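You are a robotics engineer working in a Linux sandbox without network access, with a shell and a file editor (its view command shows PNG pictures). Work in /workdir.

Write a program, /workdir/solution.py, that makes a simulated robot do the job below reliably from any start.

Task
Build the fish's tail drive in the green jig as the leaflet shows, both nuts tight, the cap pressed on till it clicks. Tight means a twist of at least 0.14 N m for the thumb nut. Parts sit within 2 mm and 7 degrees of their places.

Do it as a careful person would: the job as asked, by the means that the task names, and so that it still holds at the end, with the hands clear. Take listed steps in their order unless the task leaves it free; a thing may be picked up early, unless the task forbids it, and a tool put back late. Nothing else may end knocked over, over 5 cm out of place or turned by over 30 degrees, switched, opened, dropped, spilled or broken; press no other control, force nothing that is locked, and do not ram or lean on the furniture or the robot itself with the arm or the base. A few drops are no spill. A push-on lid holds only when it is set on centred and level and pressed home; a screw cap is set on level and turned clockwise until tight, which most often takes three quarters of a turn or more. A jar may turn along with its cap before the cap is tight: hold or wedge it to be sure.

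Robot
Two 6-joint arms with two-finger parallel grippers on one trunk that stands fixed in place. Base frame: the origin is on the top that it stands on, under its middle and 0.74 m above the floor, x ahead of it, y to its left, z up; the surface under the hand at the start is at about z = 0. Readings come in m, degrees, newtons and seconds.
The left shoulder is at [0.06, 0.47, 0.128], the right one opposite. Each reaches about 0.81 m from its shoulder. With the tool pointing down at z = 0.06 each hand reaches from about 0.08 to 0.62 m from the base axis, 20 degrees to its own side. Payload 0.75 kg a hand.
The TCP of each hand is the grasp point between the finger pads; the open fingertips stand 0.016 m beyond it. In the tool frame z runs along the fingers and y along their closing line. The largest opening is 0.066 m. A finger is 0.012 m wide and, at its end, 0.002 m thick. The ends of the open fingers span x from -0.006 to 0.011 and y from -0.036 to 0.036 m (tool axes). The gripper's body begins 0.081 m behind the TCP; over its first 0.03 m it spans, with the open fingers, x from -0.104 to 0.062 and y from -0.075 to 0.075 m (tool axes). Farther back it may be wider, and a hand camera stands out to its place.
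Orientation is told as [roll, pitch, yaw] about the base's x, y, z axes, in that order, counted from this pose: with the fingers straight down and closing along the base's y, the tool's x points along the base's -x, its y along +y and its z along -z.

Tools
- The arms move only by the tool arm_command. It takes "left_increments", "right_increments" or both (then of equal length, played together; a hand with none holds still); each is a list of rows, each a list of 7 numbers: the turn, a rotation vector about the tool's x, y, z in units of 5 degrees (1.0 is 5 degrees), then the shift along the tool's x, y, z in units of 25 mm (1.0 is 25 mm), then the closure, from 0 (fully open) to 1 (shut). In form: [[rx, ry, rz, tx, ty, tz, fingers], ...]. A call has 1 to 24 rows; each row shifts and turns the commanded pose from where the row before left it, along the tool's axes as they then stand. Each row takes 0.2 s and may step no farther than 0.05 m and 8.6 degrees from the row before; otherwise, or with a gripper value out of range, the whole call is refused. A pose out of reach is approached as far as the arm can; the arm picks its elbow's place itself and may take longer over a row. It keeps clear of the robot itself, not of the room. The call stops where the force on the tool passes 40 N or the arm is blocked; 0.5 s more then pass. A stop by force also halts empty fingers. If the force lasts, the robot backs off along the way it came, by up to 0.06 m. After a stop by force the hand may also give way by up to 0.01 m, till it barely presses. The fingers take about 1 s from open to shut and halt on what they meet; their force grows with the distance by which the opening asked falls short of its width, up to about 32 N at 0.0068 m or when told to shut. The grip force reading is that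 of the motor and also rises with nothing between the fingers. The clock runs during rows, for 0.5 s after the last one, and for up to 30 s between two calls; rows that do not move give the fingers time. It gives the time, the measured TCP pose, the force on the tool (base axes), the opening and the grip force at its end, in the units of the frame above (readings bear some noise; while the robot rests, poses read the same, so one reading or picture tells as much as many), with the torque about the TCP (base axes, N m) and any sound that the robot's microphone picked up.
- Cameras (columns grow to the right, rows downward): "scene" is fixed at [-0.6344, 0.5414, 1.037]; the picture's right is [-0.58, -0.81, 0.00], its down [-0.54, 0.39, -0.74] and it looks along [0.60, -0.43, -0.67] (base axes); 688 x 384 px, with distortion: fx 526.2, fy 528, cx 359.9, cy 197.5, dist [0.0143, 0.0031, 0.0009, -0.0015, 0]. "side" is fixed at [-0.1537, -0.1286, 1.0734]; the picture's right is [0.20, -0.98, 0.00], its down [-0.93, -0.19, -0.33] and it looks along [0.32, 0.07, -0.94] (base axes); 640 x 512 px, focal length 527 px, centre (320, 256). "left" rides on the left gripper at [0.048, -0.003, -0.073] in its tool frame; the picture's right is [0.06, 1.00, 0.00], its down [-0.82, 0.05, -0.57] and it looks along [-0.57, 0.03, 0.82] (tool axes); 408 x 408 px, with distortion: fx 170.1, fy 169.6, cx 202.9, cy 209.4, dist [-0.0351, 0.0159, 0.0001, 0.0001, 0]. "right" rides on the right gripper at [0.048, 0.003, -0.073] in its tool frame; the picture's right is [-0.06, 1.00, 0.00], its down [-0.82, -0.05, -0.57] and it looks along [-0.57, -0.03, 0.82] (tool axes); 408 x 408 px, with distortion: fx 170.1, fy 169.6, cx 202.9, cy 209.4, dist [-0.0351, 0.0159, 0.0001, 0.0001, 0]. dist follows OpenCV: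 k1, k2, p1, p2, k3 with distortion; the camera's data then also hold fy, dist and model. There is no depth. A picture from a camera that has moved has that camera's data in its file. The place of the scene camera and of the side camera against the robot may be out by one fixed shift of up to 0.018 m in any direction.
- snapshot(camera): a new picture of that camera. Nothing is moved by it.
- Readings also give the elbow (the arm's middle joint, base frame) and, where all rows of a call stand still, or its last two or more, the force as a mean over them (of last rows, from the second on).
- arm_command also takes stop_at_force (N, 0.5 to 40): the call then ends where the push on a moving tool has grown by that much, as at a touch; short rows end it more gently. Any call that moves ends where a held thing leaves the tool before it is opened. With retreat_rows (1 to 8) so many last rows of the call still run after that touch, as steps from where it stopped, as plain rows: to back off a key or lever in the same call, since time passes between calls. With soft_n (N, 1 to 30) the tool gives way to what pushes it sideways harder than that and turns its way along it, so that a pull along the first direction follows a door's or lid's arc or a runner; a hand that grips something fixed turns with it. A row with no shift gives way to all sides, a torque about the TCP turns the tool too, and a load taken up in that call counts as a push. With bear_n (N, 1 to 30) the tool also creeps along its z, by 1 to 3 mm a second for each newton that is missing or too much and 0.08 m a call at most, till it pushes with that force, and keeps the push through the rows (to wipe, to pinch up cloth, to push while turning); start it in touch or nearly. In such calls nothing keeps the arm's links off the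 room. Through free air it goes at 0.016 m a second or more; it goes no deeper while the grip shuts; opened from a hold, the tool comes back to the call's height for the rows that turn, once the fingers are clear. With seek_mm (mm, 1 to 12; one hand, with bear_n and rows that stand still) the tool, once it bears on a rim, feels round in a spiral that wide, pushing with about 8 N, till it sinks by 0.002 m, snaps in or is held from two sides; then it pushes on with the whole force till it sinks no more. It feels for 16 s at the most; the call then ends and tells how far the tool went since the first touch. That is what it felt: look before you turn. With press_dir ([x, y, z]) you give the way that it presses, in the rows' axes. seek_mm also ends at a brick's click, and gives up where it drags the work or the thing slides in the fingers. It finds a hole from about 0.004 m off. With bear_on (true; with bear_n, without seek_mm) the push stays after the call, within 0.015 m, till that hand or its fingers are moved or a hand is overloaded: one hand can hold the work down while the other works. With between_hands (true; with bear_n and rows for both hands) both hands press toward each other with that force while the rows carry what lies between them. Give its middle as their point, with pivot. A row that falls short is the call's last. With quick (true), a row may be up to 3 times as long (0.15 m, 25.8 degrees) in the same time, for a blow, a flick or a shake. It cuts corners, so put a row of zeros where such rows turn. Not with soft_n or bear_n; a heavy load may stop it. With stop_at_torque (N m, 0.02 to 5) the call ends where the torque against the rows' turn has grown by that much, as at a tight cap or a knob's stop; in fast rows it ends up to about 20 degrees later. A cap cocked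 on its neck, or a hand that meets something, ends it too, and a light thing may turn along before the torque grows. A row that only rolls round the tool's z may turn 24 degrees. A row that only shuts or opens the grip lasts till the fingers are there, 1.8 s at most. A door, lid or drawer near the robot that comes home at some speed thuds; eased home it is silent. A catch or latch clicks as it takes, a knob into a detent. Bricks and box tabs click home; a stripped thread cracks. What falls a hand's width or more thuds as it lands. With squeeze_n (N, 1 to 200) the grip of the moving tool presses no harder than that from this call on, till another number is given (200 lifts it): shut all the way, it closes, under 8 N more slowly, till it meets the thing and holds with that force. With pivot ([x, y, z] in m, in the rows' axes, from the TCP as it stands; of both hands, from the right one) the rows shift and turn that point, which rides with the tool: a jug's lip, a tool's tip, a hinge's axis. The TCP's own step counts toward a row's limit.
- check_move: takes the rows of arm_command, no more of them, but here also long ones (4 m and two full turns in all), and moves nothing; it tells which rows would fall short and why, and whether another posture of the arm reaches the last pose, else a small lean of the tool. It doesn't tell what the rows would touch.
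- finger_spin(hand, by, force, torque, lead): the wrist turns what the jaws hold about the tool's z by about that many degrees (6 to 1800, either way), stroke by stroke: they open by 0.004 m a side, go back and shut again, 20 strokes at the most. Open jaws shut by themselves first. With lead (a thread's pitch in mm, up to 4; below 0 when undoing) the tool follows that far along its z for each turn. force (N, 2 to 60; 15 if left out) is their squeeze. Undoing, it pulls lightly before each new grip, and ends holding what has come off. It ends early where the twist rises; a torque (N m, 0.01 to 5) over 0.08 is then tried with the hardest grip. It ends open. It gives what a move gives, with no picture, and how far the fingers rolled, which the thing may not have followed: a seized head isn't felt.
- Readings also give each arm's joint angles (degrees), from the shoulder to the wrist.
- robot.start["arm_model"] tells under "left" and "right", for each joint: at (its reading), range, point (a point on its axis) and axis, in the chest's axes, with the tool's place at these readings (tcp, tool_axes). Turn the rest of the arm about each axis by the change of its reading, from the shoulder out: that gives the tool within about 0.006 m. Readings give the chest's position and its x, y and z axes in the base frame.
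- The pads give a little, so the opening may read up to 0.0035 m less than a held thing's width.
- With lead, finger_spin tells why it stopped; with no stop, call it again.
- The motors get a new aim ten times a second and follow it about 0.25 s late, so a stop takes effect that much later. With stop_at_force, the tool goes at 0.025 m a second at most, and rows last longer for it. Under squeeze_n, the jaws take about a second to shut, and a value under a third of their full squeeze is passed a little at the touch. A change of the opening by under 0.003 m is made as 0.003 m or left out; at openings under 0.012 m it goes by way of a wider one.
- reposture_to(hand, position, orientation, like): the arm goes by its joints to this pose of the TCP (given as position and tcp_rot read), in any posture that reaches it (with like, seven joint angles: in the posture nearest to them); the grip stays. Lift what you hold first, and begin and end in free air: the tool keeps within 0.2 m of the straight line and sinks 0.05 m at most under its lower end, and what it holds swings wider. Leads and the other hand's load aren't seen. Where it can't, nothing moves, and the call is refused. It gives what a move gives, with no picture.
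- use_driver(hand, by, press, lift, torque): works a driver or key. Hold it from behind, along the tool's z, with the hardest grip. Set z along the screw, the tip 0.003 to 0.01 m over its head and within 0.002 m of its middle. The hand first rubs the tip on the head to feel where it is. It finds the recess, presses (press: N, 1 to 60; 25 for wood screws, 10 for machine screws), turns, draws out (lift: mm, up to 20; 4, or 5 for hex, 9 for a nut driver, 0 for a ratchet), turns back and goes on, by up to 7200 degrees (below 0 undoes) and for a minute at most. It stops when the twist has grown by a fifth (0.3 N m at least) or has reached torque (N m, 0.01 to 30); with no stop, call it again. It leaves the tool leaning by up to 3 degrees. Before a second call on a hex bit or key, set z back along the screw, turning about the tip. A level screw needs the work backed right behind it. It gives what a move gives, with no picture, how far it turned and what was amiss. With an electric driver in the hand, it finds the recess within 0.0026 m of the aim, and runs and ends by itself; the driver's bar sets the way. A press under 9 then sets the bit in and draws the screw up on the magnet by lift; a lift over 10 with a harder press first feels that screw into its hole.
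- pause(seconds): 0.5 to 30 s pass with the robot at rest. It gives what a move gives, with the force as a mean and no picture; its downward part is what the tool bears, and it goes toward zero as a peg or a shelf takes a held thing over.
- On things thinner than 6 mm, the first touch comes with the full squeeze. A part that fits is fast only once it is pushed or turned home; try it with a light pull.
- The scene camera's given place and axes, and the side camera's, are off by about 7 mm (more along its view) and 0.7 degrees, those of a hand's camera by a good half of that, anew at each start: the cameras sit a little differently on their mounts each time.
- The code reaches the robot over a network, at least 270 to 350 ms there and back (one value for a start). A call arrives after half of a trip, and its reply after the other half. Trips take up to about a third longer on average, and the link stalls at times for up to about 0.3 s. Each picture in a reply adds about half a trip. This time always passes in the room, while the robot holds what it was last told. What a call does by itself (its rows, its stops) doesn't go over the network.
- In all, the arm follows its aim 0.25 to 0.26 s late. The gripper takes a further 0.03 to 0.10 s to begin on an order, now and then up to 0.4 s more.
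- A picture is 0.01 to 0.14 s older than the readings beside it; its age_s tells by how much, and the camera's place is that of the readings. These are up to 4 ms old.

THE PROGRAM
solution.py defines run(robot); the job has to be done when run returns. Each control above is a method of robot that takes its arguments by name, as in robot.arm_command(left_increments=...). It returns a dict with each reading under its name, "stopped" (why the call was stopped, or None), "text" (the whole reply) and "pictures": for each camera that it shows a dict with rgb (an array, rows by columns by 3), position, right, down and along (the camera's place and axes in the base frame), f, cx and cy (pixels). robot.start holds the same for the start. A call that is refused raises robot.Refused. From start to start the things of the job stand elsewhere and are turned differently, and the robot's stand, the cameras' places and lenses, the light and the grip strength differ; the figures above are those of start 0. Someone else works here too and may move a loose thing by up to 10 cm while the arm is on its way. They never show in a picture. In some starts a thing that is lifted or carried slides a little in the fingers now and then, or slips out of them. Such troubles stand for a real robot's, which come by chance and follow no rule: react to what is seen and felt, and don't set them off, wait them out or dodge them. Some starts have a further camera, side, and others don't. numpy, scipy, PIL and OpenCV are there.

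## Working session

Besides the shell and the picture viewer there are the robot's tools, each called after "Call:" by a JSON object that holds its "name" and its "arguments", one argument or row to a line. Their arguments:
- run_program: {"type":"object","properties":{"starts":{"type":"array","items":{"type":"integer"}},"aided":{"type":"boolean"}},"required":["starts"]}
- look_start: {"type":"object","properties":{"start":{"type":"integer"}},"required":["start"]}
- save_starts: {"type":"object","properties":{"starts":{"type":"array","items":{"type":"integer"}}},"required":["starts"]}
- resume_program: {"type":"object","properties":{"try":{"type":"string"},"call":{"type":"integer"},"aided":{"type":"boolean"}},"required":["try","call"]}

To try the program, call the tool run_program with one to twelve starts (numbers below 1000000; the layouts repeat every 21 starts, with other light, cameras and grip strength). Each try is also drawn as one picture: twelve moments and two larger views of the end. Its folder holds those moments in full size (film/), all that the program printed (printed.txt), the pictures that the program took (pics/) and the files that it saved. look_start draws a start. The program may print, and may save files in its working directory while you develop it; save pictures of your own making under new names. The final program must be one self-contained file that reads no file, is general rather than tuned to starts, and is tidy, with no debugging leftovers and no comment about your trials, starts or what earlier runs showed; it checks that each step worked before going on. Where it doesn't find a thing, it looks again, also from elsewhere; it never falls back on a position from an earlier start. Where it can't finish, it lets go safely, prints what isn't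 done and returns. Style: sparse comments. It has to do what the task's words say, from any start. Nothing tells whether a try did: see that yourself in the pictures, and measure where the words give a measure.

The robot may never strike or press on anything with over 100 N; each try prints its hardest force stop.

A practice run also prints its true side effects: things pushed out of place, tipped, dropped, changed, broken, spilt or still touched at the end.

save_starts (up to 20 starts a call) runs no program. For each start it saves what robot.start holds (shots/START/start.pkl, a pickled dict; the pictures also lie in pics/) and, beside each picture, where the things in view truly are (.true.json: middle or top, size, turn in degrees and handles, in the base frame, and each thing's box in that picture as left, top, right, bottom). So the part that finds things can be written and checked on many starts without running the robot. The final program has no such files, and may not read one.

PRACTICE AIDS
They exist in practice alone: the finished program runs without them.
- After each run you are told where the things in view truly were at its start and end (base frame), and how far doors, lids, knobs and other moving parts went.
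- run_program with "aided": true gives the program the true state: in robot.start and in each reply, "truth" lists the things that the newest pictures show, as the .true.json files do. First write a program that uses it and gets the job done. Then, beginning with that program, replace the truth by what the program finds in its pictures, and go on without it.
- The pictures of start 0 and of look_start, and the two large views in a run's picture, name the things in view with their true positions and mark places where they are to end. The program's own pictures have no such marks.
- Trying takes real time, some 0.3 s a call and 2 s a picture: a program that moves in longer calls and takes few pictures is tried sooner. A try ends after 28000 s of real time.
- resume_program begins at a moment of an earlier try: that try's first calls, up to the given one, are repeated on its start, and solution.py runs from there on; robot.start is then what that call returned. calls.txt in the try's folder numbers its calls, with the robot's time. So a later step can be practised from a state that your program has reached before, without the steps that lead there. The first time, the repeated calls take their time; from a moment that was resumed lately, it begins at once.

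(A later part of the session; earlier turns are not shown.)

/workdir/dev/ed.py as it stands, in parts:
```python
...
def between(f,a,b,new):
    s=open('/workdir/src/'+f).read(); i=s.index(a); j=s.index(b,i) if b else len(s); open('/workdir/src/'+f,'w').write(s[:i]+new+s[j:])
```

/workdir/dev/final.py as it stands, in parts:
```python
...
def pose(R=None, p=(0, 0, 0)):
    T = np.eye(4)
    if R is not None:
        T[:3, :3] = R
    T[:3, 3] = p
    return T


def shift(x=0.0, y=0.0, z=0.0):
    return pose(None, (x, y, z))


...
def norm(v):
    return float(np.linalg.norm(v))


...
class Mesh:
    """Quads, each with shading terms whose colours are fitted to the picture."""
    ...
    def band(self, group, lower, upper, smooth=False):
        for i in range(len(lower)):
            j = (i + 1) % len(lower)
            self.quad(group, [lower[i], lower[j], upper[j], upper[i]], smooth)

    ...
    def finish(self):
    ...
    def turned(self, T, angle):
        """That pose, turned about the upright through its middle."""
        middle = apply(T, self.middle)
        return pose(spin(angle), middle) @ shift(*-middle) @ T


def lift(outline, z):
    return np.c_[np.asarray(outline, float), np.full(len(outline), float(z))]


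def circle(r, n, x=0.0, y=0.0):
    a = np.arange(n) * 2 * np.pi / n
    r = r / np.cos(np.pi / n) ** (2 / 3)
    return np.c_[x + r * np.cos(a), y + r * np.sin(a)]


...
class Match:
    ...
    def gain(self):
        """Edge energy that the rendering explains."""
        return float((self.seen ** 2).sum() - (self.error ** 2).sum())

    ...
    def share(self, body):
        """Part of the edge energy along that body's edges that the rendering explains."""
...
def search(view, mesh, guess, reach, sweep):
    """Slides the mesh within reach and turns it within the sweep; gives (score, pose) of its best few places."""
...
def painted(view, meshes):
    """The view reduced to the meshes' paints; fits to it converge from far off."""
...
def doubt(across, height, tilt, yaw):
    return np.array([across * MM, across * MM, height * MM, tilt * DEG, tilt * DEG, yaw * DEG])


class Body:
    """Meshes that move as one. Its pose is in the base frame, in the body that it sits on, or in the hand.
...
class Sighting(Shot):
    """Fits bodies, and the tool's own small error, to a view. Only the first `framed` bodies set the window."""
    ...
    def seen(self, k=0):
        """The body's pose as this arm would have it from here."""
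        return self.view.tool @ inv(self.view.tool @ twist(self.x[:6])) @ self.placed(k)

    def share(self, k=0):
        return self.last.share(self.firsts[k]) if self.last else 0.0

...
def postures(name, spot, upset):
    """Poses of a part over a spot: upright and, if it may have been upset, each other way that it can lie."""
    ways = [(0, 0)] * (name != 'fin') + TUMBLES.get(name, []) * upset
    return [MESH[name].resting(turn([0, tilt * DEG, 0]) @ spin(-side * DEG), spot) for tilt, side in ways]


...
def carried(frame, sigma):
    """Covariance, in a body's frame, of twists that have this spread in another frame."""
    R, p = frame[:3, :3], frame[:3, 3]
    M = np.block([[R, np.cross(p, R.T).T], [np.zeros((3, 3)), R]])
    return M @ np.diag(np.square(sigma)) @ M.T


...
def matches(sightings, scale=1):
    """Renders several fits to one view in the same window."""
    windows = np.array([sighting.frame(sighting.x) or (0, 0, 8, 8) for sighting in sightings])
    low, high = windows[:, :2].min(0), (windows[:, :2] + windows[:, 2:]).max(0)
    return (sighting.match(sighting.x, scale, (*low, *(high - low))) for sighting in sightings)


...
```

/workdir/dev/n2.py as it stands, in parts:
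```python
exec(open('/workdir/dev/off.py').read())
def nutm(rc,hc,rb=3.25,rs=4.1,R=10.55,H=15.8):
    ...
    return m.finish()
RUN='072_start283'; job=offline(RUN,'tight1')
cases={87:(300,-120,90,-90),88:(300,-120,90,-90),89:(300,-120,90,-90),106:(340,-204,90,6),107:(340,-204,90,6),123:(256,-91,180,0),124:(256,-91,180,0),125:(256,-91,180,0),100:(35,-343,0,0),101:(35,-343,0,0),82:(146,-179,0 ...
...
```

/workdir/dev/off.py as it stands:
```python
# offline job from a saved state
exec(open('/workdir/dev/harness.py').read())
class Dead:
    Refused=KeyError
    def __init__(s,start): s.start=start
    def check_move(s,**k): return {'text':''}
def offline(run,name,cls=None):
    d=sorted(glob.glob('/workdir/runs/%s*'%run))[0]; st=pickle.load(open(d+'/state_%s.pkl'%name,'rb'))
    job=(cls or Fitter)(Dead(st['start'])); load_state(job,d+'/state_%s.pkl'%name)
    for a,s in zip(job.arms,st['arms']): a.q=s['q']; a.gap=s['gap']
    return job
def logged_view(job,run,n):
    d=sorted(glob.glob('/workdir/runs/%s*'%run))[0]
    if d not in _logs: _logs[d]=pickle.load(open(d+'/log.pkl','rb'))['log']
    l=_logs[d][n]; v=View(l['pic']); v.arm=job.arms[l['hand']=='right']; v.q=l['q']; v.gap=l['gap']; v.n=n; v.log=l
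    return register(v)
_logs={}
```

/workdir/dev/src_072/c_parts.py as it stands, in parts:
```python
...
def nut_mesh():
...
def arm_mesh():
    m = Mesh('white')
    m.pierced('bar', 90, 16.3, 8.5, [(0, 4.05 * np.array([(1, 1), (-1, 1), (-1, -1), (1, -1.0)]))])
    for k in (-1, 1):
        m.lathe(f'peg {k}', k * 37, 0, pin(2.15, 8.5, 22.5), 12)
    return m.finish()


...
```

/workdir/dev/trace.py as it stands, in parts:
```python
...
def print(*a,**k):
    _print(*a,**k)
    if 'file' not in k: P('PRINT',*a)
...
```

```bash
cd /workdir; export OMP_NUM_THREADS=1 OPENBLAS_NUM_THREADS=1; python - <<'E'
exec(open('dev/ed.py').read())
between('c_parts.py',"def nut_mesh():","def arm_mesh():",'''def nut_mesh():
    m = Mesh('brass')
    profile = [(4.1, 0), (7.45, 0), (7.45, 5), (10.55, 5), (10.55, 15.8), (4.1, 15.8), (3.25, 14.9), (3.25, 0.9), (4.1, 0)]
    loops = [lift(circle(r, 24), z) for r, z in profile]
    for k, (lower, upper) in enumerate(zip(loops, loops[1:])):
        m.paint = 'brass' if k < 5 else 'none'
        m.band(f'band {k}', lower, upper, True)
    m.lid('hole', loops[7])
    m.lid('hole', loops[6][::-1])
    return m.finish()


''')
E
grep -n "def arm_mesh" -B14 src/c_parts.py; cat dev/ed.py; grep -hn "loose nut" runs/072_start287/trace.txt runs/06*_start249/trace.txt | cut -c1-190
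```

```text
116-
117-
118-def nut_mesh():
119-    m = Mesh('brass')
120-    profile = [(4.1, 0), (7.45, 0), (7.45, 5), (10.55, 5), (10.55, 15.8), (4.1, 15.8), (3.25, 14.9), (3.25, 0.9), (4.1, 0)]
121-    loops = [lift(circle(r, 24), z) for r, z in profile]
122-    for k, (lower, upper) in enumerate(zip(loops, loops[1:])):
123-        m.paint = 'brass' if k < 5 else 'none'
124-        m.band(f'band {k}', lower, upper, True)
125-    m.lid('hole', loops[7])
126-    m.lid('hole', loops[6][::-1])
127-    return m.finish()
128-
129-
130:def arm_mesh():
def sub(f,a,b,n=1):
    s=open('/workdir/src/'+f).read(); assert s.count(a)==n,(f,a,s.count(a)); open('/workdir/src/'+f,'w').write(s.replace(a,b))
def between(f,a,b,new):
    s=open('/workdir/src/'+f).read(); i=s.index(a); j=s.index(b,i) if b else len(s); open('/workdir/src/'+f,'w').write(s[:i]+new+s[j:])
147:[470]  loose nut 1 pic 80 share 0.63 moved [ 0.2  0.8 -0.7  0.   0.  -3.9] [66.  76.3 -0.7] yaw -3.9 tilt 0.0 TRUTH [63. 74.] yaw 82 tilt 0 z [ 0. 16.]
148:[474]  loose nut 1 pic 81 share 0.57 moved [ 0.3 -0.4 -0.8  0.   0.  -0.3] [66.3 75.8 -1.5] yaw -4.2 tilt 0.0 TRUTH [63. 74.] yaw 82 tilt 0 z [ 0. 16.]
149:[476]  loose nut 1 pic 82 share 0.54 moved [-0.3  0.  -0.   0.   0.  -3.2] [65.9 75.9 -1.6] yaw -7.4 tilt 0.0 TRUTH [63. 74.] yaw 82 tilt 0 z [ 0. 16.]
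150:[478]  loose nut 1 pic 83 share 0.59 moved [ 0.1 -0.8 -0.3  0.   0.  -2.2] [66.  75.1 -1.9] yaw -9.5 tilt 0.0 TRUTH [63. 74.] yaw 82 tilt 0 z [ 0. 16.]
160:[501]  loose nut 1 pic 87 share 0.14 moved [ -7.6   6.2  10.6  20.5  87.5 -20.9] [ 54.2 138.8  10.6] yaw -26.4 tilt 89.2 TRUTH [ 59. 133.] yaw 54 tilt 90 z [-4. 23.]
161:[508]  loose nut 1 pic 88 share 0.37 moved [ 1.7  0.4  0.9  9.2  0.3 -0.1] [ 55.2 138.8   8.9] yaw -35.6 tilt 89.5 TRUTH [ 59. 133.] yaw 54 tilt 90 z [-4. 23.]
162:[512]  loose nut 1 pic 89 share 0.52 moved [ 0.9  0.3 -0.3  0.3 -0.7  0.9] [ 55.2 139.2   8. ] yaw -35.9 tilt 88.8 TRUTH [ 59. 133.] yaw 54 tilt 90 z [-4. 23.]
169:[529]  loose nut 1 pic 91 share 0.78 moved [ -1.4  -2.3   0.2   0.    0.  -14.5] [301.  226.4   0.2] yaw 1.2 tilt 0.0 TRUTH [298. 225.] yaw 151 tilt 0 z [ 0. 16.]
170:[534]  loose nut 1 pic 92 share 0.80 moved [ 0.1  0.3  0.1  0.   0.  -0.2] [301.1 226.7   0.3] yaw 1.0 tilt 0.0 TRUTH [298. 225.] yaw 151 tilt 0 z [ 0. 16.]
171:[538]  loose nut 1 pic 93 share 0.67 moved [-0.   0.   0.3  0.   0.  -1.2] [301.  226.8   0.5] yaw -0.2 tilt 0.0 TRUTH [298. 225.] yaw 151 tilt 0 z [ 0. 16.]
214:[744]  loose nut 2 pic 100 share 0.86 moved [ 2.2 -0.1  0.4  0.   0.   0.8] [ -16.8 -308.     0.4] yaw 0.8 tilt 0.0 TRUTH [ -19. -309.] yaw -3 tilt 0 z [ 0. 16.]
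215:[748]  loose nut 2 pic 101 share 0.80 moved [ 0.2  0.1  0.2  0.   0.  -0.4] [ -16.6 -307.8    0.7] yaw 0.5 tilt 0.0 TRUTH [ -19. -309.] yaw -3 tilt 0 z [ 0. 16.]
225:[799]  loose nut 2 pic 115 share 0.10 moved [ -6.7  -3.6  10.5 -27.9  84.6  28.4] [ 61.1 217.6  10.5] yaw 36.1 tilt 87.9 TRUTH [ 65. 221.] yaw 13 tilt 90 z [-4. 23.]
226:[806]  loose nut 2 NOT SEEN pic 116 TRUTH [ 65. 221.] yaw 13 tilt 90 z [-4. 23.]
230:[815]  loose nut 2 pic 119 share 0.06 moved [  5.7  -5.2  10.5 -97.   46.3  96.9] [ 72.5 215.5  10.5] yaw 129.1 tilt 90.1 TRUTH [ 65. 221.] yaw 13 tilt 90 z [-4. 23.]
231:[823]  loose nut 2 pic 120 share 0.11 moved [ 0.2  1.3  1.   6.7 -2.2  0.1] [ 70.9 215.4  10.3] yaw 122.5 tilt 88.0 TRUTH [ 65. 221.] yaw 13 tilt 90 z [-4. 23.]
232:[827]  loose nut 2 pic 121 share 0.20 moved [ 0.4 -0.1  1.6  1.  -0.9  0.1] [ 70.1 216.8  10. ] yaw 121.5 tilt 87.1 TRUTH [ 65. 221.] yaw 13 tilt 90 z [-4. 23.]
233:[829]  loose nut 2 pic 122 share 0.26 moved [ 0.1  0.   1.1  0.6 -0.4  0.6] [ 69.5 217.7  10. ] yaw 120.9 tilt 86.8 TRUTH [ 65. 221.] yaw 13 tilt 90 z [-4. 23.]
234:[831]  loose nut 2 pic 123 share 0.20 moved [-0.9  0.   1.2  2.1  0.9  0.2] [ 68.9 218.7  11. ] yaw 118.8 tilt 87.7 TRUTH [ 65. 221.] yaw 13 tilt 90 z [-4. 23.]
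235:[833]  loose nut 2 pic 124 share 0.22 moved [-0.5  0.3  0.1  2.7  1.2  0.6] [ 68.6 218.6  11.5] yaw 116.2 tilt 89.0 TRUTH [ 65. 221.] yaw 13 tilt 90 z [-4. 23.]
243:[849]  loose nut 2 pic 126 share 0.67 moved [ -0.9   0.7  -1.5   0.    0.  -19.7] [299.7 229.2  -1.5] yaw -2.7 tilt 0.0 TRUTH [297. 227.] yaw -123 tilt 180 z [ 0. 16.]
244:[854]  loose nut 2 pic 127 share 0.14 moved [ 0.3  0.5  0.6  0.   0.  -0.8] [300.  229.7  -0.8] yaw -3.4 tilt 0.0 TRUTH [297. 227.] yaw -123 tilt 180 z [ 0. 16.]
245:[858]  loose nut 2 pic 128 share 0.26 moved [ 0.1 -0.4  0.   0.   0.  -0.7] [300.1 229.3  -0.8] yaw -4.1 tilt 0.0 TRUTH [297. 227.] yaw -123 tilt 180 z [ 0. 16.]
255:[877]  loose nut 2 pic 132 share 0.11 moved [   7.5    4.6   10.5  113.8   26.5 -111.9] [250.9 324.7  10.5] yaw -153.8 tilt 91.0 TRUTH [241. 319.] yaw -65 tilt 90 z [ 0. 19.]
256:[884]  loose nut 2 pic 133 share 0.18 moved [-0.1 -0.5  0.3  2.5 -0.6  0.3] [250.4 325.1  10.6] yaw -156.4 tilt 90.4 TRUTH [241. 319.] yaw -65 tilt 90 z [ 0. 19.]
257:[888]  loose nut 2 NOT SEEN pic 134 TRUTH [241. 319.] yaw -65 tilt 90 z [ 0. 19.]
261:[924]  loose nut 2 pic 135 share 0.12 moved [ 0.1  0.4 -0.2 -3.2  0.4 -0.2] [250.8 324.8  10.5] yaw -153.1 tilt 90.8 TRUTH [241. 319.] yaw -65 tilt 90 z [ 0. 19.]
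262:[932]  loose nut 2 pic 136 share 0.10 moved [ 0.1 -0.6 -0.   2.1 -0.1 -0.3] [250.6 325.4  10.5] yaw -155.2 tilt 90.6 TRUTH [241. 319.] yaw -65 tilt 90 z [ 0. 19.]
263:[936]  loose nut 2 pic 137 share 0.02 moved [ 0.1  0.1  0.3 -0.7 -0.1 -1.5] [250.4 325.1  10.3] yaw -154.5 tilt 90.5 TRUTH [241. 319.] yaw -65 tilt 90 z [ 0. 19.]
271:[953]  loose nut 2 pic 139 share 0.80 moved [ -6.4   1.8   0.1   0.    0.  165.7] [312.2 229.9   0.1] yaw -0.6 tilt 0.0 TRUTH [309. 228.] yaw -74 tilt 0 z [ 0. 16.]
272:[958]  loose nut 2 pic 140 share 0.56 moved [0.1 0.2 0.3 0.  0.  2.4] [312.3 230.1   0.4] yaw 1.7 tilt 0.0 TRUTH [309. 228.] yaw -74 tilt 0 z [ 0. 16.]
273:[962]  loose nut 2 pic 141 share 0.39 moved [ 0.3 -0.2  0.4  0.   0.  -0.5] [312.6 229.9   0.8] yaw 1.2 tilt 0.0 TRUTH [309. 228.] yaw -74 tilt 0 z [ 0. 16.]
131:[295]  loose nut 1 pic 75 share 0.71 moved [-0.  -0.5 -0.   0.   0.   0.3] [312.5 112.2  -0. ] yaw 0.3 tilt 0.0 TRUTH [316. 111.] yaw -151 tilt 0 z [ 0. 16.]
132:[299]  loose nut 1 pic 76 share 0.66 moved [0.4 0.2 0.  0.  0.  0.9] [313.  112.4   0. ] yaw 1.2 tilt 0.0 TRUTH [316. 111.] yaw -151 tilt 0 z [ 0. 16.]
145:[326]  loose nut 1 pic 82 share 0.30 moved [-0.4 -0.9 -0.3  0.   0.  -0.1] [256.7 -98.1  -0.3] yaw -0.1 tilt 0.0 TRUTH [263. -99.] yaw -87 tilt 90 z [ 0. 19.]
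146:[330]  loose nut 1 pic 83 share 0.31 moved [-0.5 -0.   0.3  0.   0.   2. ] [256.2 -98.2   0. ] yaw 1.9 tilt 0.0 TRUTH [263. -99.] yaw -87 tilt 90 z [ 0. 19.]
152:[338]  loose nut 1 NOT SEEN pic 84 TRUTH [262. -96.] yaw -110 tilt 90 z [ 0. 19.]
156:[347]  loose nut 1 NOT SEEN pic 87 TRUTH [262. -96.] yaw -110 tilt 90 z [ 0. 19.]
160:[356]  loose nut 1 NOT SEEN pic 90 TRUTH [262. -96.] yaw -110 tilt 90 z [ 0. 19.]
164:[366]  loose nut 1 pic 93 share 0.24 moved [-1.6 -1.7  0.1  0.   0.   0.8] [254.9 -94.3   0.1] yaw 0.8 tilt 0.0 TRUTH [262. -96.] yaw -110 tilt 90 z [ 0. 19.]
165:[370]  loose nut 1 NOT SEEN pic 94 TRUTH [262. -96.] yaw -110 tilt 90 z [ 0. 19.]
169:[375]  loose nut 1 NOT SEEN pic 95 TRUTH [262. -96.] yaw -110 tilt 90 z [ 0. 19.]
173:[385]  loose nut 1 NOT SEEN pic 98 TRUTH [262. -96.] yaw -110 tilt 90 z [ 0. 19.]
177:[394]  loose nut 1 NOT SEEN pic 101 TRUTH [262. -96.] yaw -110 tilt 90 z [ 0. 19.]
181:[404]  loose nut 1 NOT SEEN pic 104 TRUTH [262. -96.] yaw -110 tilt 90 z [ 0. 19.]
185:[413]  loose nut 1 NOT SEEN pic 107 TRUTH [262. -96.] yaw -110 tilt 90 z [ 0. 19.]
189:[423]  loose nut 1 NOT SEEN pic 110 TRUTH [262. -96.] yaw -110 tilt 90 z [ 0. 19.]
193:[432]  loose nut 1 NOT SEEN pic 113 TRUTH [262. -96.] yaw -110 tilt 90 z [ 0. 19.]
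197:[442]  loose nut 1 NOT SEEN pic 116 TRUTH [262. -96.] yaw -110 tilt 90 z [ 0. 19.]
203:[451]  loose nut 1 NOT SEEN pic 119 TRUTH [262. -96.] yaw -110 tilt 90 z [ 0. 19.]
207:[461]  loose nut 1 NOT SEEN pic 122 TRUTH [262. -96.] yaw -110 tilt 90 z [ 0. 19.]
211:[470]  loose nut 1 NOT SEEN pic 125 TRUTH [262. -96.] yaw -110 tilt 90 z [ 0. 19.]
215:[480]  loose nut 1 pic 128 share 0.24 moved [-1.5  1.8  0.2  0.   0.  -2.7] [256.  -91.    0.2] yaw -2.7 tilt 0.0 TRUTH [262. -96.] yaw -110 tilt 90 z [ 0. 19.]
216:[484]  loose nut 1 pic 129 share 0.21 moved [ 0.  -0.3 -0.1  0.   0.   0.3] [256.  -91.3   0.1] yaw -2.4 tilt 0.0 TRUTH [262. -96.] yaw -110 tilt 90 z [ 0. 19.]
217:[486]  loose nut 1 NOT SEEN pic 130 TRUTH [262. -96.] yaw -110 tilt 90 z [ 0. 19.]
```

```bash
cd /workdir; export OMP_NUM_THREADS=1 OPENBLAS_NUM_THREADS=1; cat > dev/n3.py <<'E'
exec(open('/workdir/dev/off.py').read())
import time
mesh=MESH['nut']
sets=[('072_start283',(300,-120),[87,88,89],'lying 180'),('072_start283',(342,-206),[105,106,107],'lying 96'),('072_start283',(258,-90),[123,124,125],'down'),('072_start283',(36,-341),[100,101],'up'),
('072_start287',(60,135),[87,88,89],'lying -36'),('072_start287',(66,221),[115,116,119,120,121],'lying 103/-77'),('072_start287',(299,229),[126,127,128],'down'),('072_start287',(243,321),[132,133,134,136],'lying -155'),('072_start287',(312,230),[139,140,141],'up'),('072_start287',(66,76),[80,81],'up')]
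jobs={}
for RUN,spot,ns,what in sets:
    job=jobs.get(RUN) or jobs.setdefault(RUN,offline(RUN,'tight1'))
    print(RUN,what)
    for n in ns:
        v=logged_view(job,RUN,n); t=time.time()
        ps=postures('nut',np.array(spot)*MM,True)
        gs=[ps[0],ps[2]]+[mesh.turned(ps[1],a) for a in np.arange(0,360,45)*DEG]
        gs=[search(v,mesh,T,0.014,0)[0] for T in gs]
        pv=painted(v,[mesh]); A=[];B=[]
        for sc,T in gs:
            b=Body(mesh,T,carried(inv(T)@shift(*T[:3,3]),doubt(3,1,1,12)))
            A.append(Sighting(v,[b],1,doubt(.1,.1,.2,.1),(2,),(2,1)))
            B.append(Sighting(pv,[b],1,doubt(.1,.1,.2,.1),(),(2,1)))
        def rep(S):
            g=np.array([m.gain() for m in matches(S)]); k=2+np.argmax(g[2:]); 
            ax=S[k].seen()[:3,2]; opp=[i for i in range(2,len(S)) if S[i].seen()[:3,2]@ax<-.5]
            return 'up %.2f dn %.2f ly %.2f (%4.0f) opp %.2f sh %.2f'%(g[0]/g.max(),g[1]/g.max(),g[k]/g.max(),np.arctan2(ax[1],ax[0])/DEG,max(g[opp])/g.max(),S[np.argmax(g)].share())
        sc=np.array([g[0] for g in gs])
        print(' ',n,'d %3.0f'%(1e3*norm(v.pose[:3,3]-gs[0][1][:3,3])),'| RGB',rep(A),'| PAINT',rep(B),'| S %.2f %.2f %.2f'%(sc[0],sc[1],sc[2:].max()))
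E
python dev/n3.py
```

```text
072_start283 lying 180
  87 d 148 | RGB up 0.36 dn 0.49 ly 1.00 (-179) opp 0.40 sh 0.61 | PAINT up 0.57 dn 0.60 ly 1.00 ( 180) opp 0.34 sh 0.69 | S 0.38 0.43 0.75
  88 d 116 | RGB up 0.33 dn 0.35 ly 1.00 ( 180) opp 0.45 sh 0.67 | PAINT up 0.58 dn 0.78 ly 1.00 ( 180) opp 0.79 sh 0.67 | S 0.61 0.65 0.64
  89 d  98 | RGB up 0.57 dn 0.69 ly 1.00 ( 178) opp 0.65 sh 0.43 | PAINT up 0.48 dn 0.62 ly 1.00 ( 180) opp 0.37 sh 0.60 | S 0.54 0.59 0.62
072_start283 lying 96
  105 d 213 | RGB up 0.49 dn 0.69 ly 1.00 (  46) opp 0.58 sh 0.44 | PAINT up 0.84 dn 1.00 ly 0.95 (-179) opp 0.64 sh 0.46 | S 0.41 0.43 0.60
  106 d 130 | RGB up 0.72 dn 0.84 ly 1.00 (  94) opp 0.56 sh 0.19 | PAINT up 0.71 dn 0.74 ly 1.00 (  95) opp 0.36 sh 0.68 | S 0.52 0.57 0.76
  107 d 107 | RGB up 0.47 dn 0.49 ly 1.00 (  95) opp 0.38 sh 0.19 | PAINT up 0.76 dn 0.77 ly 1.00 (  95) opp 0.33 sh 0.70 | S 0.56 0.61 0.73
072_start283 down
  123 d 147 | RGB up 0.65 dn 1.00 ly 0.41 ( -83) opp 0.32 sh 0.77 | PAINT up 0.90 dn 1.00 ly 0.60 ( 179) opp 0.58 sh 0.65 | S 0.46 0.52 0.74
  124 d 126 | RGB up 0.59 dn 1.00 ly 0.45 (-137) opp 0.29 sh 0.67 | PAINT up 0.57 dn 1.00 ly 0.61 ( 174) opp 0.55 sh 0.47 | S 0.46 0.53 0.74
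  125 d 103 | RGB up 0.56 dn 1.00 ly 0.44 (-135) opp 0.32 sh 0.51 | PAINT up 0.94 dn 1.00 ly 0.45 (-136) opp 0.39 sh 0.70 | S 0.51 0.60 0.77
072_start283 up
  100 d 132 | RGB up 0.99 dn 1.00 ly 0.16 (  46) opp 0.15 sh 0.81 | PAINT up 1.00 dn 0.98 ly 0.22 (  90) opp 0.20 sh 0.76 | S 0.66 0.67 0.62
  101 d 109 | RGB up 1.00 dn 1.00 ly 0.16 (-135) opp 0.16 sh 0.84 | PAINT up 1.00 dn 0.98 ly 0.20 (  90) opp 0.19 sh 0.80 | S 0.67 0.50 0.57
072_start287 lying -36
  87 d 164 | RGB up 0.35 dn 0.88 ly 1.00 ( -36) opp 0.49 sh 0.27 | PAINT up 0.86 dn 0.38 ly 1.00 ( -37) opp 0.94 sh 0.44 | S 0.51 0.55 0.74
  88 d 115 | RGB up 0.36 dn 0.56 ly 1.00 ( -36) opp 0.82 sh 0.38 | PAINT up 0.55 dn 0.61 ly 1.00 ( -36) opp 0.67 sh 0.75 | S 0.61 0.64 0.73
  89 d  97 | RGB up 0.79 dn 0.95 ly 1.00 (-171) opp 0.95 sh 0.32 | PAINT up 0.56 dn 1.00 ly 0.65 ( -88) opp 0.40 sh 0.31 | S 0.55 0.64 0.72
072_start287 lying 103/-77
  115 d 146 | RGB up 0.55 dn 0.87 ly 1.00 ( -77) opp 0.49 sh 0.21 | PAINT up 0.51 dn 0.57 ly 1.00 ( -76) opp 0.38 sh 0.78 | S 0.55 0.59 0.73
  116 d 137 | RGB up 1.00 dn 1.00 ly 0.85 (  -3) opp 0.41 sh 0.19 | PAINT up 0.29 dn 0.32 ly 1.00 ( -77) opp 0.28 sh 0.64 | S 0.45 0.50 0.76
  119 d 147 | RGB up 0.49 dn 0.84 ly 1.00 ( -76) opp 0.43 sh 0.18 | PAINT up 0.57 dn 0.60 ly 1.00 ( -77) opp 0.32 sh 0.79 | S 0.54 0.59 0.74
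  120 d 122 | RGB up 0.31 dn 0.17 ly 1.00 ( -77) opp 0.35 sh 0.32 | PAINT up 0.44 dn 0.30 ly 1.00 ( -76) opp 0.41 sh 0.76 | S 0.61 0.59 0.70
  121 d 103 | RGB up 0.12 dn 0.20 ly 1.00 ( -77) opp 0.46 sh 0.55 | PAINT up 0.27 dn 0.41 ly 1.00 ( -77) opp 0.50 sh 0.72 | S 0.57 0.52 0.72
072_start287 down
  126 d 146 | RGB up 0.80 dn 1.00 ly 0.34 (  90) opp 0.29 sh 0.72 | PAINT up 0.29 dn 1.00 ly 0.39 ( 135) opp 0.37 sh 0.77 | S 0.52 0.59 0.72
  127 d 123 | RGB up 0.41 dn 1.00 ly 0.28 ( 135) opp 0.26 sh 0.42 | PAINT up 0.78 dn 1.00 ly 0.73 ( -45) opp 0.49 sh 0.79 | S 0.63 0.70 0.68
  128 d 106 | RGB up 0.28 dn 1.00 ly 0.19 ( 134) opp 0.17 sh 0.29 | PAINT up 0.48 dn 1.00 ly 0.63 ( -39) opp 0.60 sh 0.70 | S 0.65 0.70 0.66
072_start287 lying -155
  132 d 148 | RGB up 0.38 dn 1.00 ly 0.84 (-155) opp 0.24 sh 0.14 | PAINT up 0.39 dn 0.30 ly 1.00 (-153) opp 0.34 sh 0.78 | S 0.44 0.49 0.73
  133 d 136 | RGB up 0.29 dn 0.45 ly 1.00 (-157) opp 0.33 sh 0.18 | PAINT up 0.35 dn 0.37 ly 1.00 (-156) opp 0.17 sh 0.78 | S 0.47 0.48 0.72
  134 d 107 | RGB up 0.23 dn 0.79 ly 1.00 (-155) opp 0.21 sh 0.07 | PAINT up 0.30 dn 0.30 ly 1.00 (-153) opp 0.27 sh 0.49 | S 0.47 0.46 0.72
  136 d 137 | RGB up 0.22 dn 0.33 ly 1.00 ( -90) opp 0.20 sh 0.10 | PAINT up 0.27 dn 0.26 ly 1.00 (-155) opp 0.17 sh 0.80 | S 0.47 0.48 0.68
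072_start287 up
  139 d 149 | RGB up 1.00 dn 0.53 ly 0.32 ( 130) opp 0.30 sh 0.80 | PAINT up 0.94 dn 1.00 ly 0.56 (-175) opp 0.47 sh 0.78 | S 0.58 0.64 0.73
  140 d 127 | RGB up 1.00 dn 0.36 ly 0.28 ( -48) opp 0.19 sh 0.56 | PAINT up 1.00 dn 0.78 ly 0.71 ( -47) opp 0.42 sh 0.76 | S 0.72 0.67 0.67
  141 d 106 | RGB up 1.00 dn 0.34 ly 0.15 ( -46) opp 0.14 sh 0.39 | PAINT up 1.00 dn 0.45 ly 0.48 ( -45) opp 0.34 sh 0.72 | S 0.71 0.53 0.63
072_start287 up
  80 d 119 | RGB up 1.00 dn 0.36 ly 0.20 ( -97) opp 0.08 sh 0.66 | PAINT up 1.00 dn 0.50 ly 0.45 ( 135) opp 0.31 sh 0.73 | S 0.71 0.62 0.65
  81 d 104 | RGB up 1.00 dn 0.56 ly 0.16 (   7) opp 0.13 sh 0.59 | PAINT up 1.00 dn 0.55 ly 0.63 ( 138) opp 0.50 sh 0.58 | S 0.65 0.58 0.71
```

```bash
cd /workdir; export OMP_NUM_THREADS=1 OPENBLAS_NUM_THREADS=1; python - <<'E'
s=open('dev/n3.py').read()
s=s.replace("pv=painted(v,[mesh]); A=[];B=[]","pv=painted(v,[mesh]); A=[];B=[]; v1=copy.copy(v); v1.rgb=pv.rgb+0.3*v.rgb; v2=copy.copy(v); v2.rgb=pv.rgb+0.6*v.rgb")
s=s.replace("A.append(Sighting(v,[b],1,doubt(.1,.1,.2,.1),(2,),(2,1)))","A.append(Sighting(v1,[b],1,doubt(.1,.1,.2,.1),(),(2,1)))").replace("B.append(Sighting(pv,","B.append(Sighting(v2,")
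open('dev/n4.py','w').write(s)
E
python dev/n4.py | cut -c1-140
```

```text
072_start283 lying 180
  87 d 148 | RGB up 0.56 dn 0.61 ly 1.00 ( 180) opp 0.34 sh 0.69 | PAINT up 0.55 dn 0.62 ly 1.00 (-180) opp 0.36 sh 0.68 | S 0.38 0.43 0.75
  88 d 116 | RGB up 0.56 dn 0.77 ly 1.00 ( 180) opp 0.80 sh 0.67 | PAINT up 0.54 dn 0.74 ly 1.00 ( 180) opp 0.78 sh 0.67 | S 0.61 0.65 0.64
  89 d  98 | RGB up 0.54 dn 0.75 ly 1.00 ( 180) opp 0.42 sh 0.58 | PAINT up 0.57 dn 0.78 ly 1.00 ( 180) opp 0.46 sh 0.55 | S 0.54 0.59 0.62
072_start283 lying 96
  105 d 213 | RGB up 0.79 dn 1.00 ly 0.91 (-179) opp 0.69 sh 0.44 | PAINT up 0.79 dn 1.00 ly 0.88 (-179) opp 0.77 sh 0.39 | S 0.41 0.43 0.60
  106 d 130 | RGB up 0.89 dn 1.00 ly 0.91 (  94) opp 0.50 sh 0.48 | PAINT up 0.84 dn 1.00 ly 0.96 (  94) opp 0.52 sh 0.43 | S 0.52 0.57 0.76
  107 d 107 | RGB up 0.74 dn 0.79 ly 1.00 (  95) opp 0.34 sh 0.68 | PAINT up 0.73 dn 0.81 ly 1.00 (  95) opp 0.36 sh 0.61 | S 0.56 0.61 0.73
072_start283 down
  123 d 147 | RGB up 0.81 dn 1.00 ly 0.62 ( 179) opp 0.60 sh 0.64 | PAINT up 0.68 dn 1.00 ly 0.60 ( 179) opp 0.58 sh 0.62 | S 0.46 0.52 0.74
  124 d 126 | RGB up 0.58 dn 1.00 ly 0.63 (-137) opp 0.59 sh 0.43 | PAINT up 0.53 dn 1.00 ly 0.62 (-137) opp 0.54 sh 0.41 | S 0.46 0.53 0.74
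  125 d 103 | RGB up 0.90 dn 1.00 ly 0.41 ( 180) opp 0.37 sh 0.69 | PAINT up 0.36 dn 1.00 ly 0.42 ( 180) opp 0.35 sh 0.63 | S 0.51 0.60 0.77
072_start283 up
  100 d 132 | RGB up 1.00 dn 0.98 ly 0.22 (  90) opp 0.21 sh 0.77 | PAINT up 1.00 dn 0.99 ly 0.22 ( 136) opp 0.20 sh 0.79 | S 0.66 0.67 0.62
  101 d 109 | RGB up 1.00 dn 0.98 ly 0.21 (-135) opp 0.21 sh 0.82 | PAINT up 1.00 dn 0.99 ly 0.22 (-135) opp 0.21 sh 0.84 | S 0.67 0.50 0.57
072_start287 lying -36
  87 d 164 | RGB up 0.19 dn 0.46 ly 1.00 ( -36) opp 0.94 sh 0.40 | PAINT up 0.23 dn 0.61 ly 1.00 ( -37) opp 0.93 sh 0.33 | S 0.51 0.55 0.74
  88 d 115 | RGB up 0.53 dn 0.63 ly 1.00 ( -36) opp 0.70 sh 0.68 | PAINT up 0.51 dn 0.62 ly 1.00 ( -36) opp 0.60 sh 0.53 | S 0.61 0.64 0.73
  89 d  97 | RGB up 0.62 dn 1.00 ly 0.73 (   2) opp 0.69 sh 0.31 | PAINT up 0.72 dn 1.00 ly 0.81 (   0) opp 0.78 sh 0.27 | S 0.55 0.64 0.72
072_start287 lying 103/-77
  115 d 146 | RGB up 0.63 dn 0.66 ly 1.00 ( -77) opp 0.44 sh 0.58 | PAINT up 0.83 dn 0.99 ly 1.00 ( -78) opp 0.64 sh 0.30 | S 0.55 0.59 0.73
  116 d 137 | RGB up 0.34 dn 0.46 ly 1.00 ( -77) opp 0.38 sh 0.36 | PAINT up 0.70 dn 0.88 ly 1.00 ( -82) opp 0.63 sh 0.16 | S 0.45 0.50 0.76
  119 d 147 | RGB up 0.89 dn 1.00 ly 0.56 ( -89) opp 0.54 sh 0.43 | PAINT up 0.80 dn 1.00 ly 0.61 ( -88) opp 0.58 sh 0.33 | S 0.54 0.59 0.74
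  120 d 122 | RGB up 0.44 dn 0.32 ly 1.00 ( -76) opp 0.36 sh 0.73 | PAINT up 0.43 dn 0.32 ly 1.00 ( -76) opp 0.39 sh 0.64 | S 0.61 0.59 0.70
  121 d 103 | RGB up 0.30 dn 0.42 ly 1.00 ( -75) opp 0.51 sh 0.71 | PAINT up 0.31 dn 0.42 ly 1.00 ( -78) opp 0.37 sh 0.62 | S 0.57 0.52 0.72
072_start287 down
  126 d 146 | RGB up 0.33 dn 1.00 ly 0.38 (  89) opp 0.36 sh 0.72 | PAINT up 0.37 dn 1.00 ly 0.40 (  89) opp 0.35 sh 0.66 | S 0.52 0.59 0.72
  127 d 123 | RGB up 0.79 dn 1.00 ly 0.69 ( -45) opp 0.47 sh 0.74 | PAINT up 0.78 dn 1.00 ly 0.60 ( -45) opp 0.44 sh 0.62 | S 0.63 0.70 0.68
  128 d 106 | RGB up 0.45 dn 1.00 ly 0.60 ( -44) opp 0.45 sh 0.66 | PAINT up 0.41 dn 1.00 ly 0.54 ( -44) opp 0.41 sh 0.59 | S 0.65 0.70 0.66
072_start287 lying -155
  132 d 148 | RGB up 0.40 dn 0.28 ly 1.00 (-153) opp 0.26 sh 0.67 | PAINT up 0.42 dn 0.34 ly 1.00 (-154) opp 0.29 sh 0.49 | S 0.44 0.49 0.73
  133 d 136 | RGB up 0.35 dn 0.37 ly 1.00 (-156) opp 0.17 sh 0.77 | PAINT up 0.34 dn 0.39 ly 1.00 (-156) opp 0.17 sh 0.73 | S 0.47 0.48 0.72
  134 d 107 | RGB up 0.27 dn 0.29 ly 1.00 (-154) opp 0.26 sh 0.51 | PAINT up 0.25 dn 0.29 ly 1.00 (-155) opp 0.17 sh 0.45 | S 0.47 0.46 0.72
  136 d 137 | RGB up 0.28 dn 0.28 ly 1.00 (-155) opp 0.16 sh 0.76 | PAINT up 0.95 dn 1.00 ly 0.65 ( 136) opp 0.64 sh 0.17 | S 0.47 0.48 0.68
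072_start287 up
  139 d 149 | RGB up 0.95 dn 1.00 ly 0.55 (-176) opp 0.47 sh 0.74 | PAINT up 0.97 dn 1.00 ly 0.54 (-177) opp 0.47 sh 0.65 | S 0.58 0.64 0.73
  140 d 127 | RGB up 1.00 dn 0.74 ly 0.67 ( -47) opp 0.39 sh 0.76 | PAINT up 1.00 dn 0.68 ly 0.62 ( -47) opp 0.35 sh 0.73 | S 0.72 0.67 0.67
  141 d 106 | RGB up 1.00 dn 0.44 ly 0.58 ( -52) opp 0.32 sh 0.73 | PAINT up 1.00 dn 0.40 ly 0.42 ( -44) opp 0.30 sh 0.72 | S 0.71 0.53 0.63
072_start287 up
  80 d 119 | RGB up 1.00 dn 0.49 ly 0.41 ( 135) opp 0.30 sh 0.74 | PAINT up 1.00 dn 0.49 ly 0.34 ( 136) opp 0.26 sh 0.72 | S 0.71 0.62 0.65
  81 d 104 | RGB up 1.00 dn 0.54 ly 0.60 ( 138) opp 0.33 sh 0.57 | PAINT up 1.00 dn 0.53 ly 0.52 ( 138) opp 0.28 sh 0.58 | S 0.65 0.58 0.71
```

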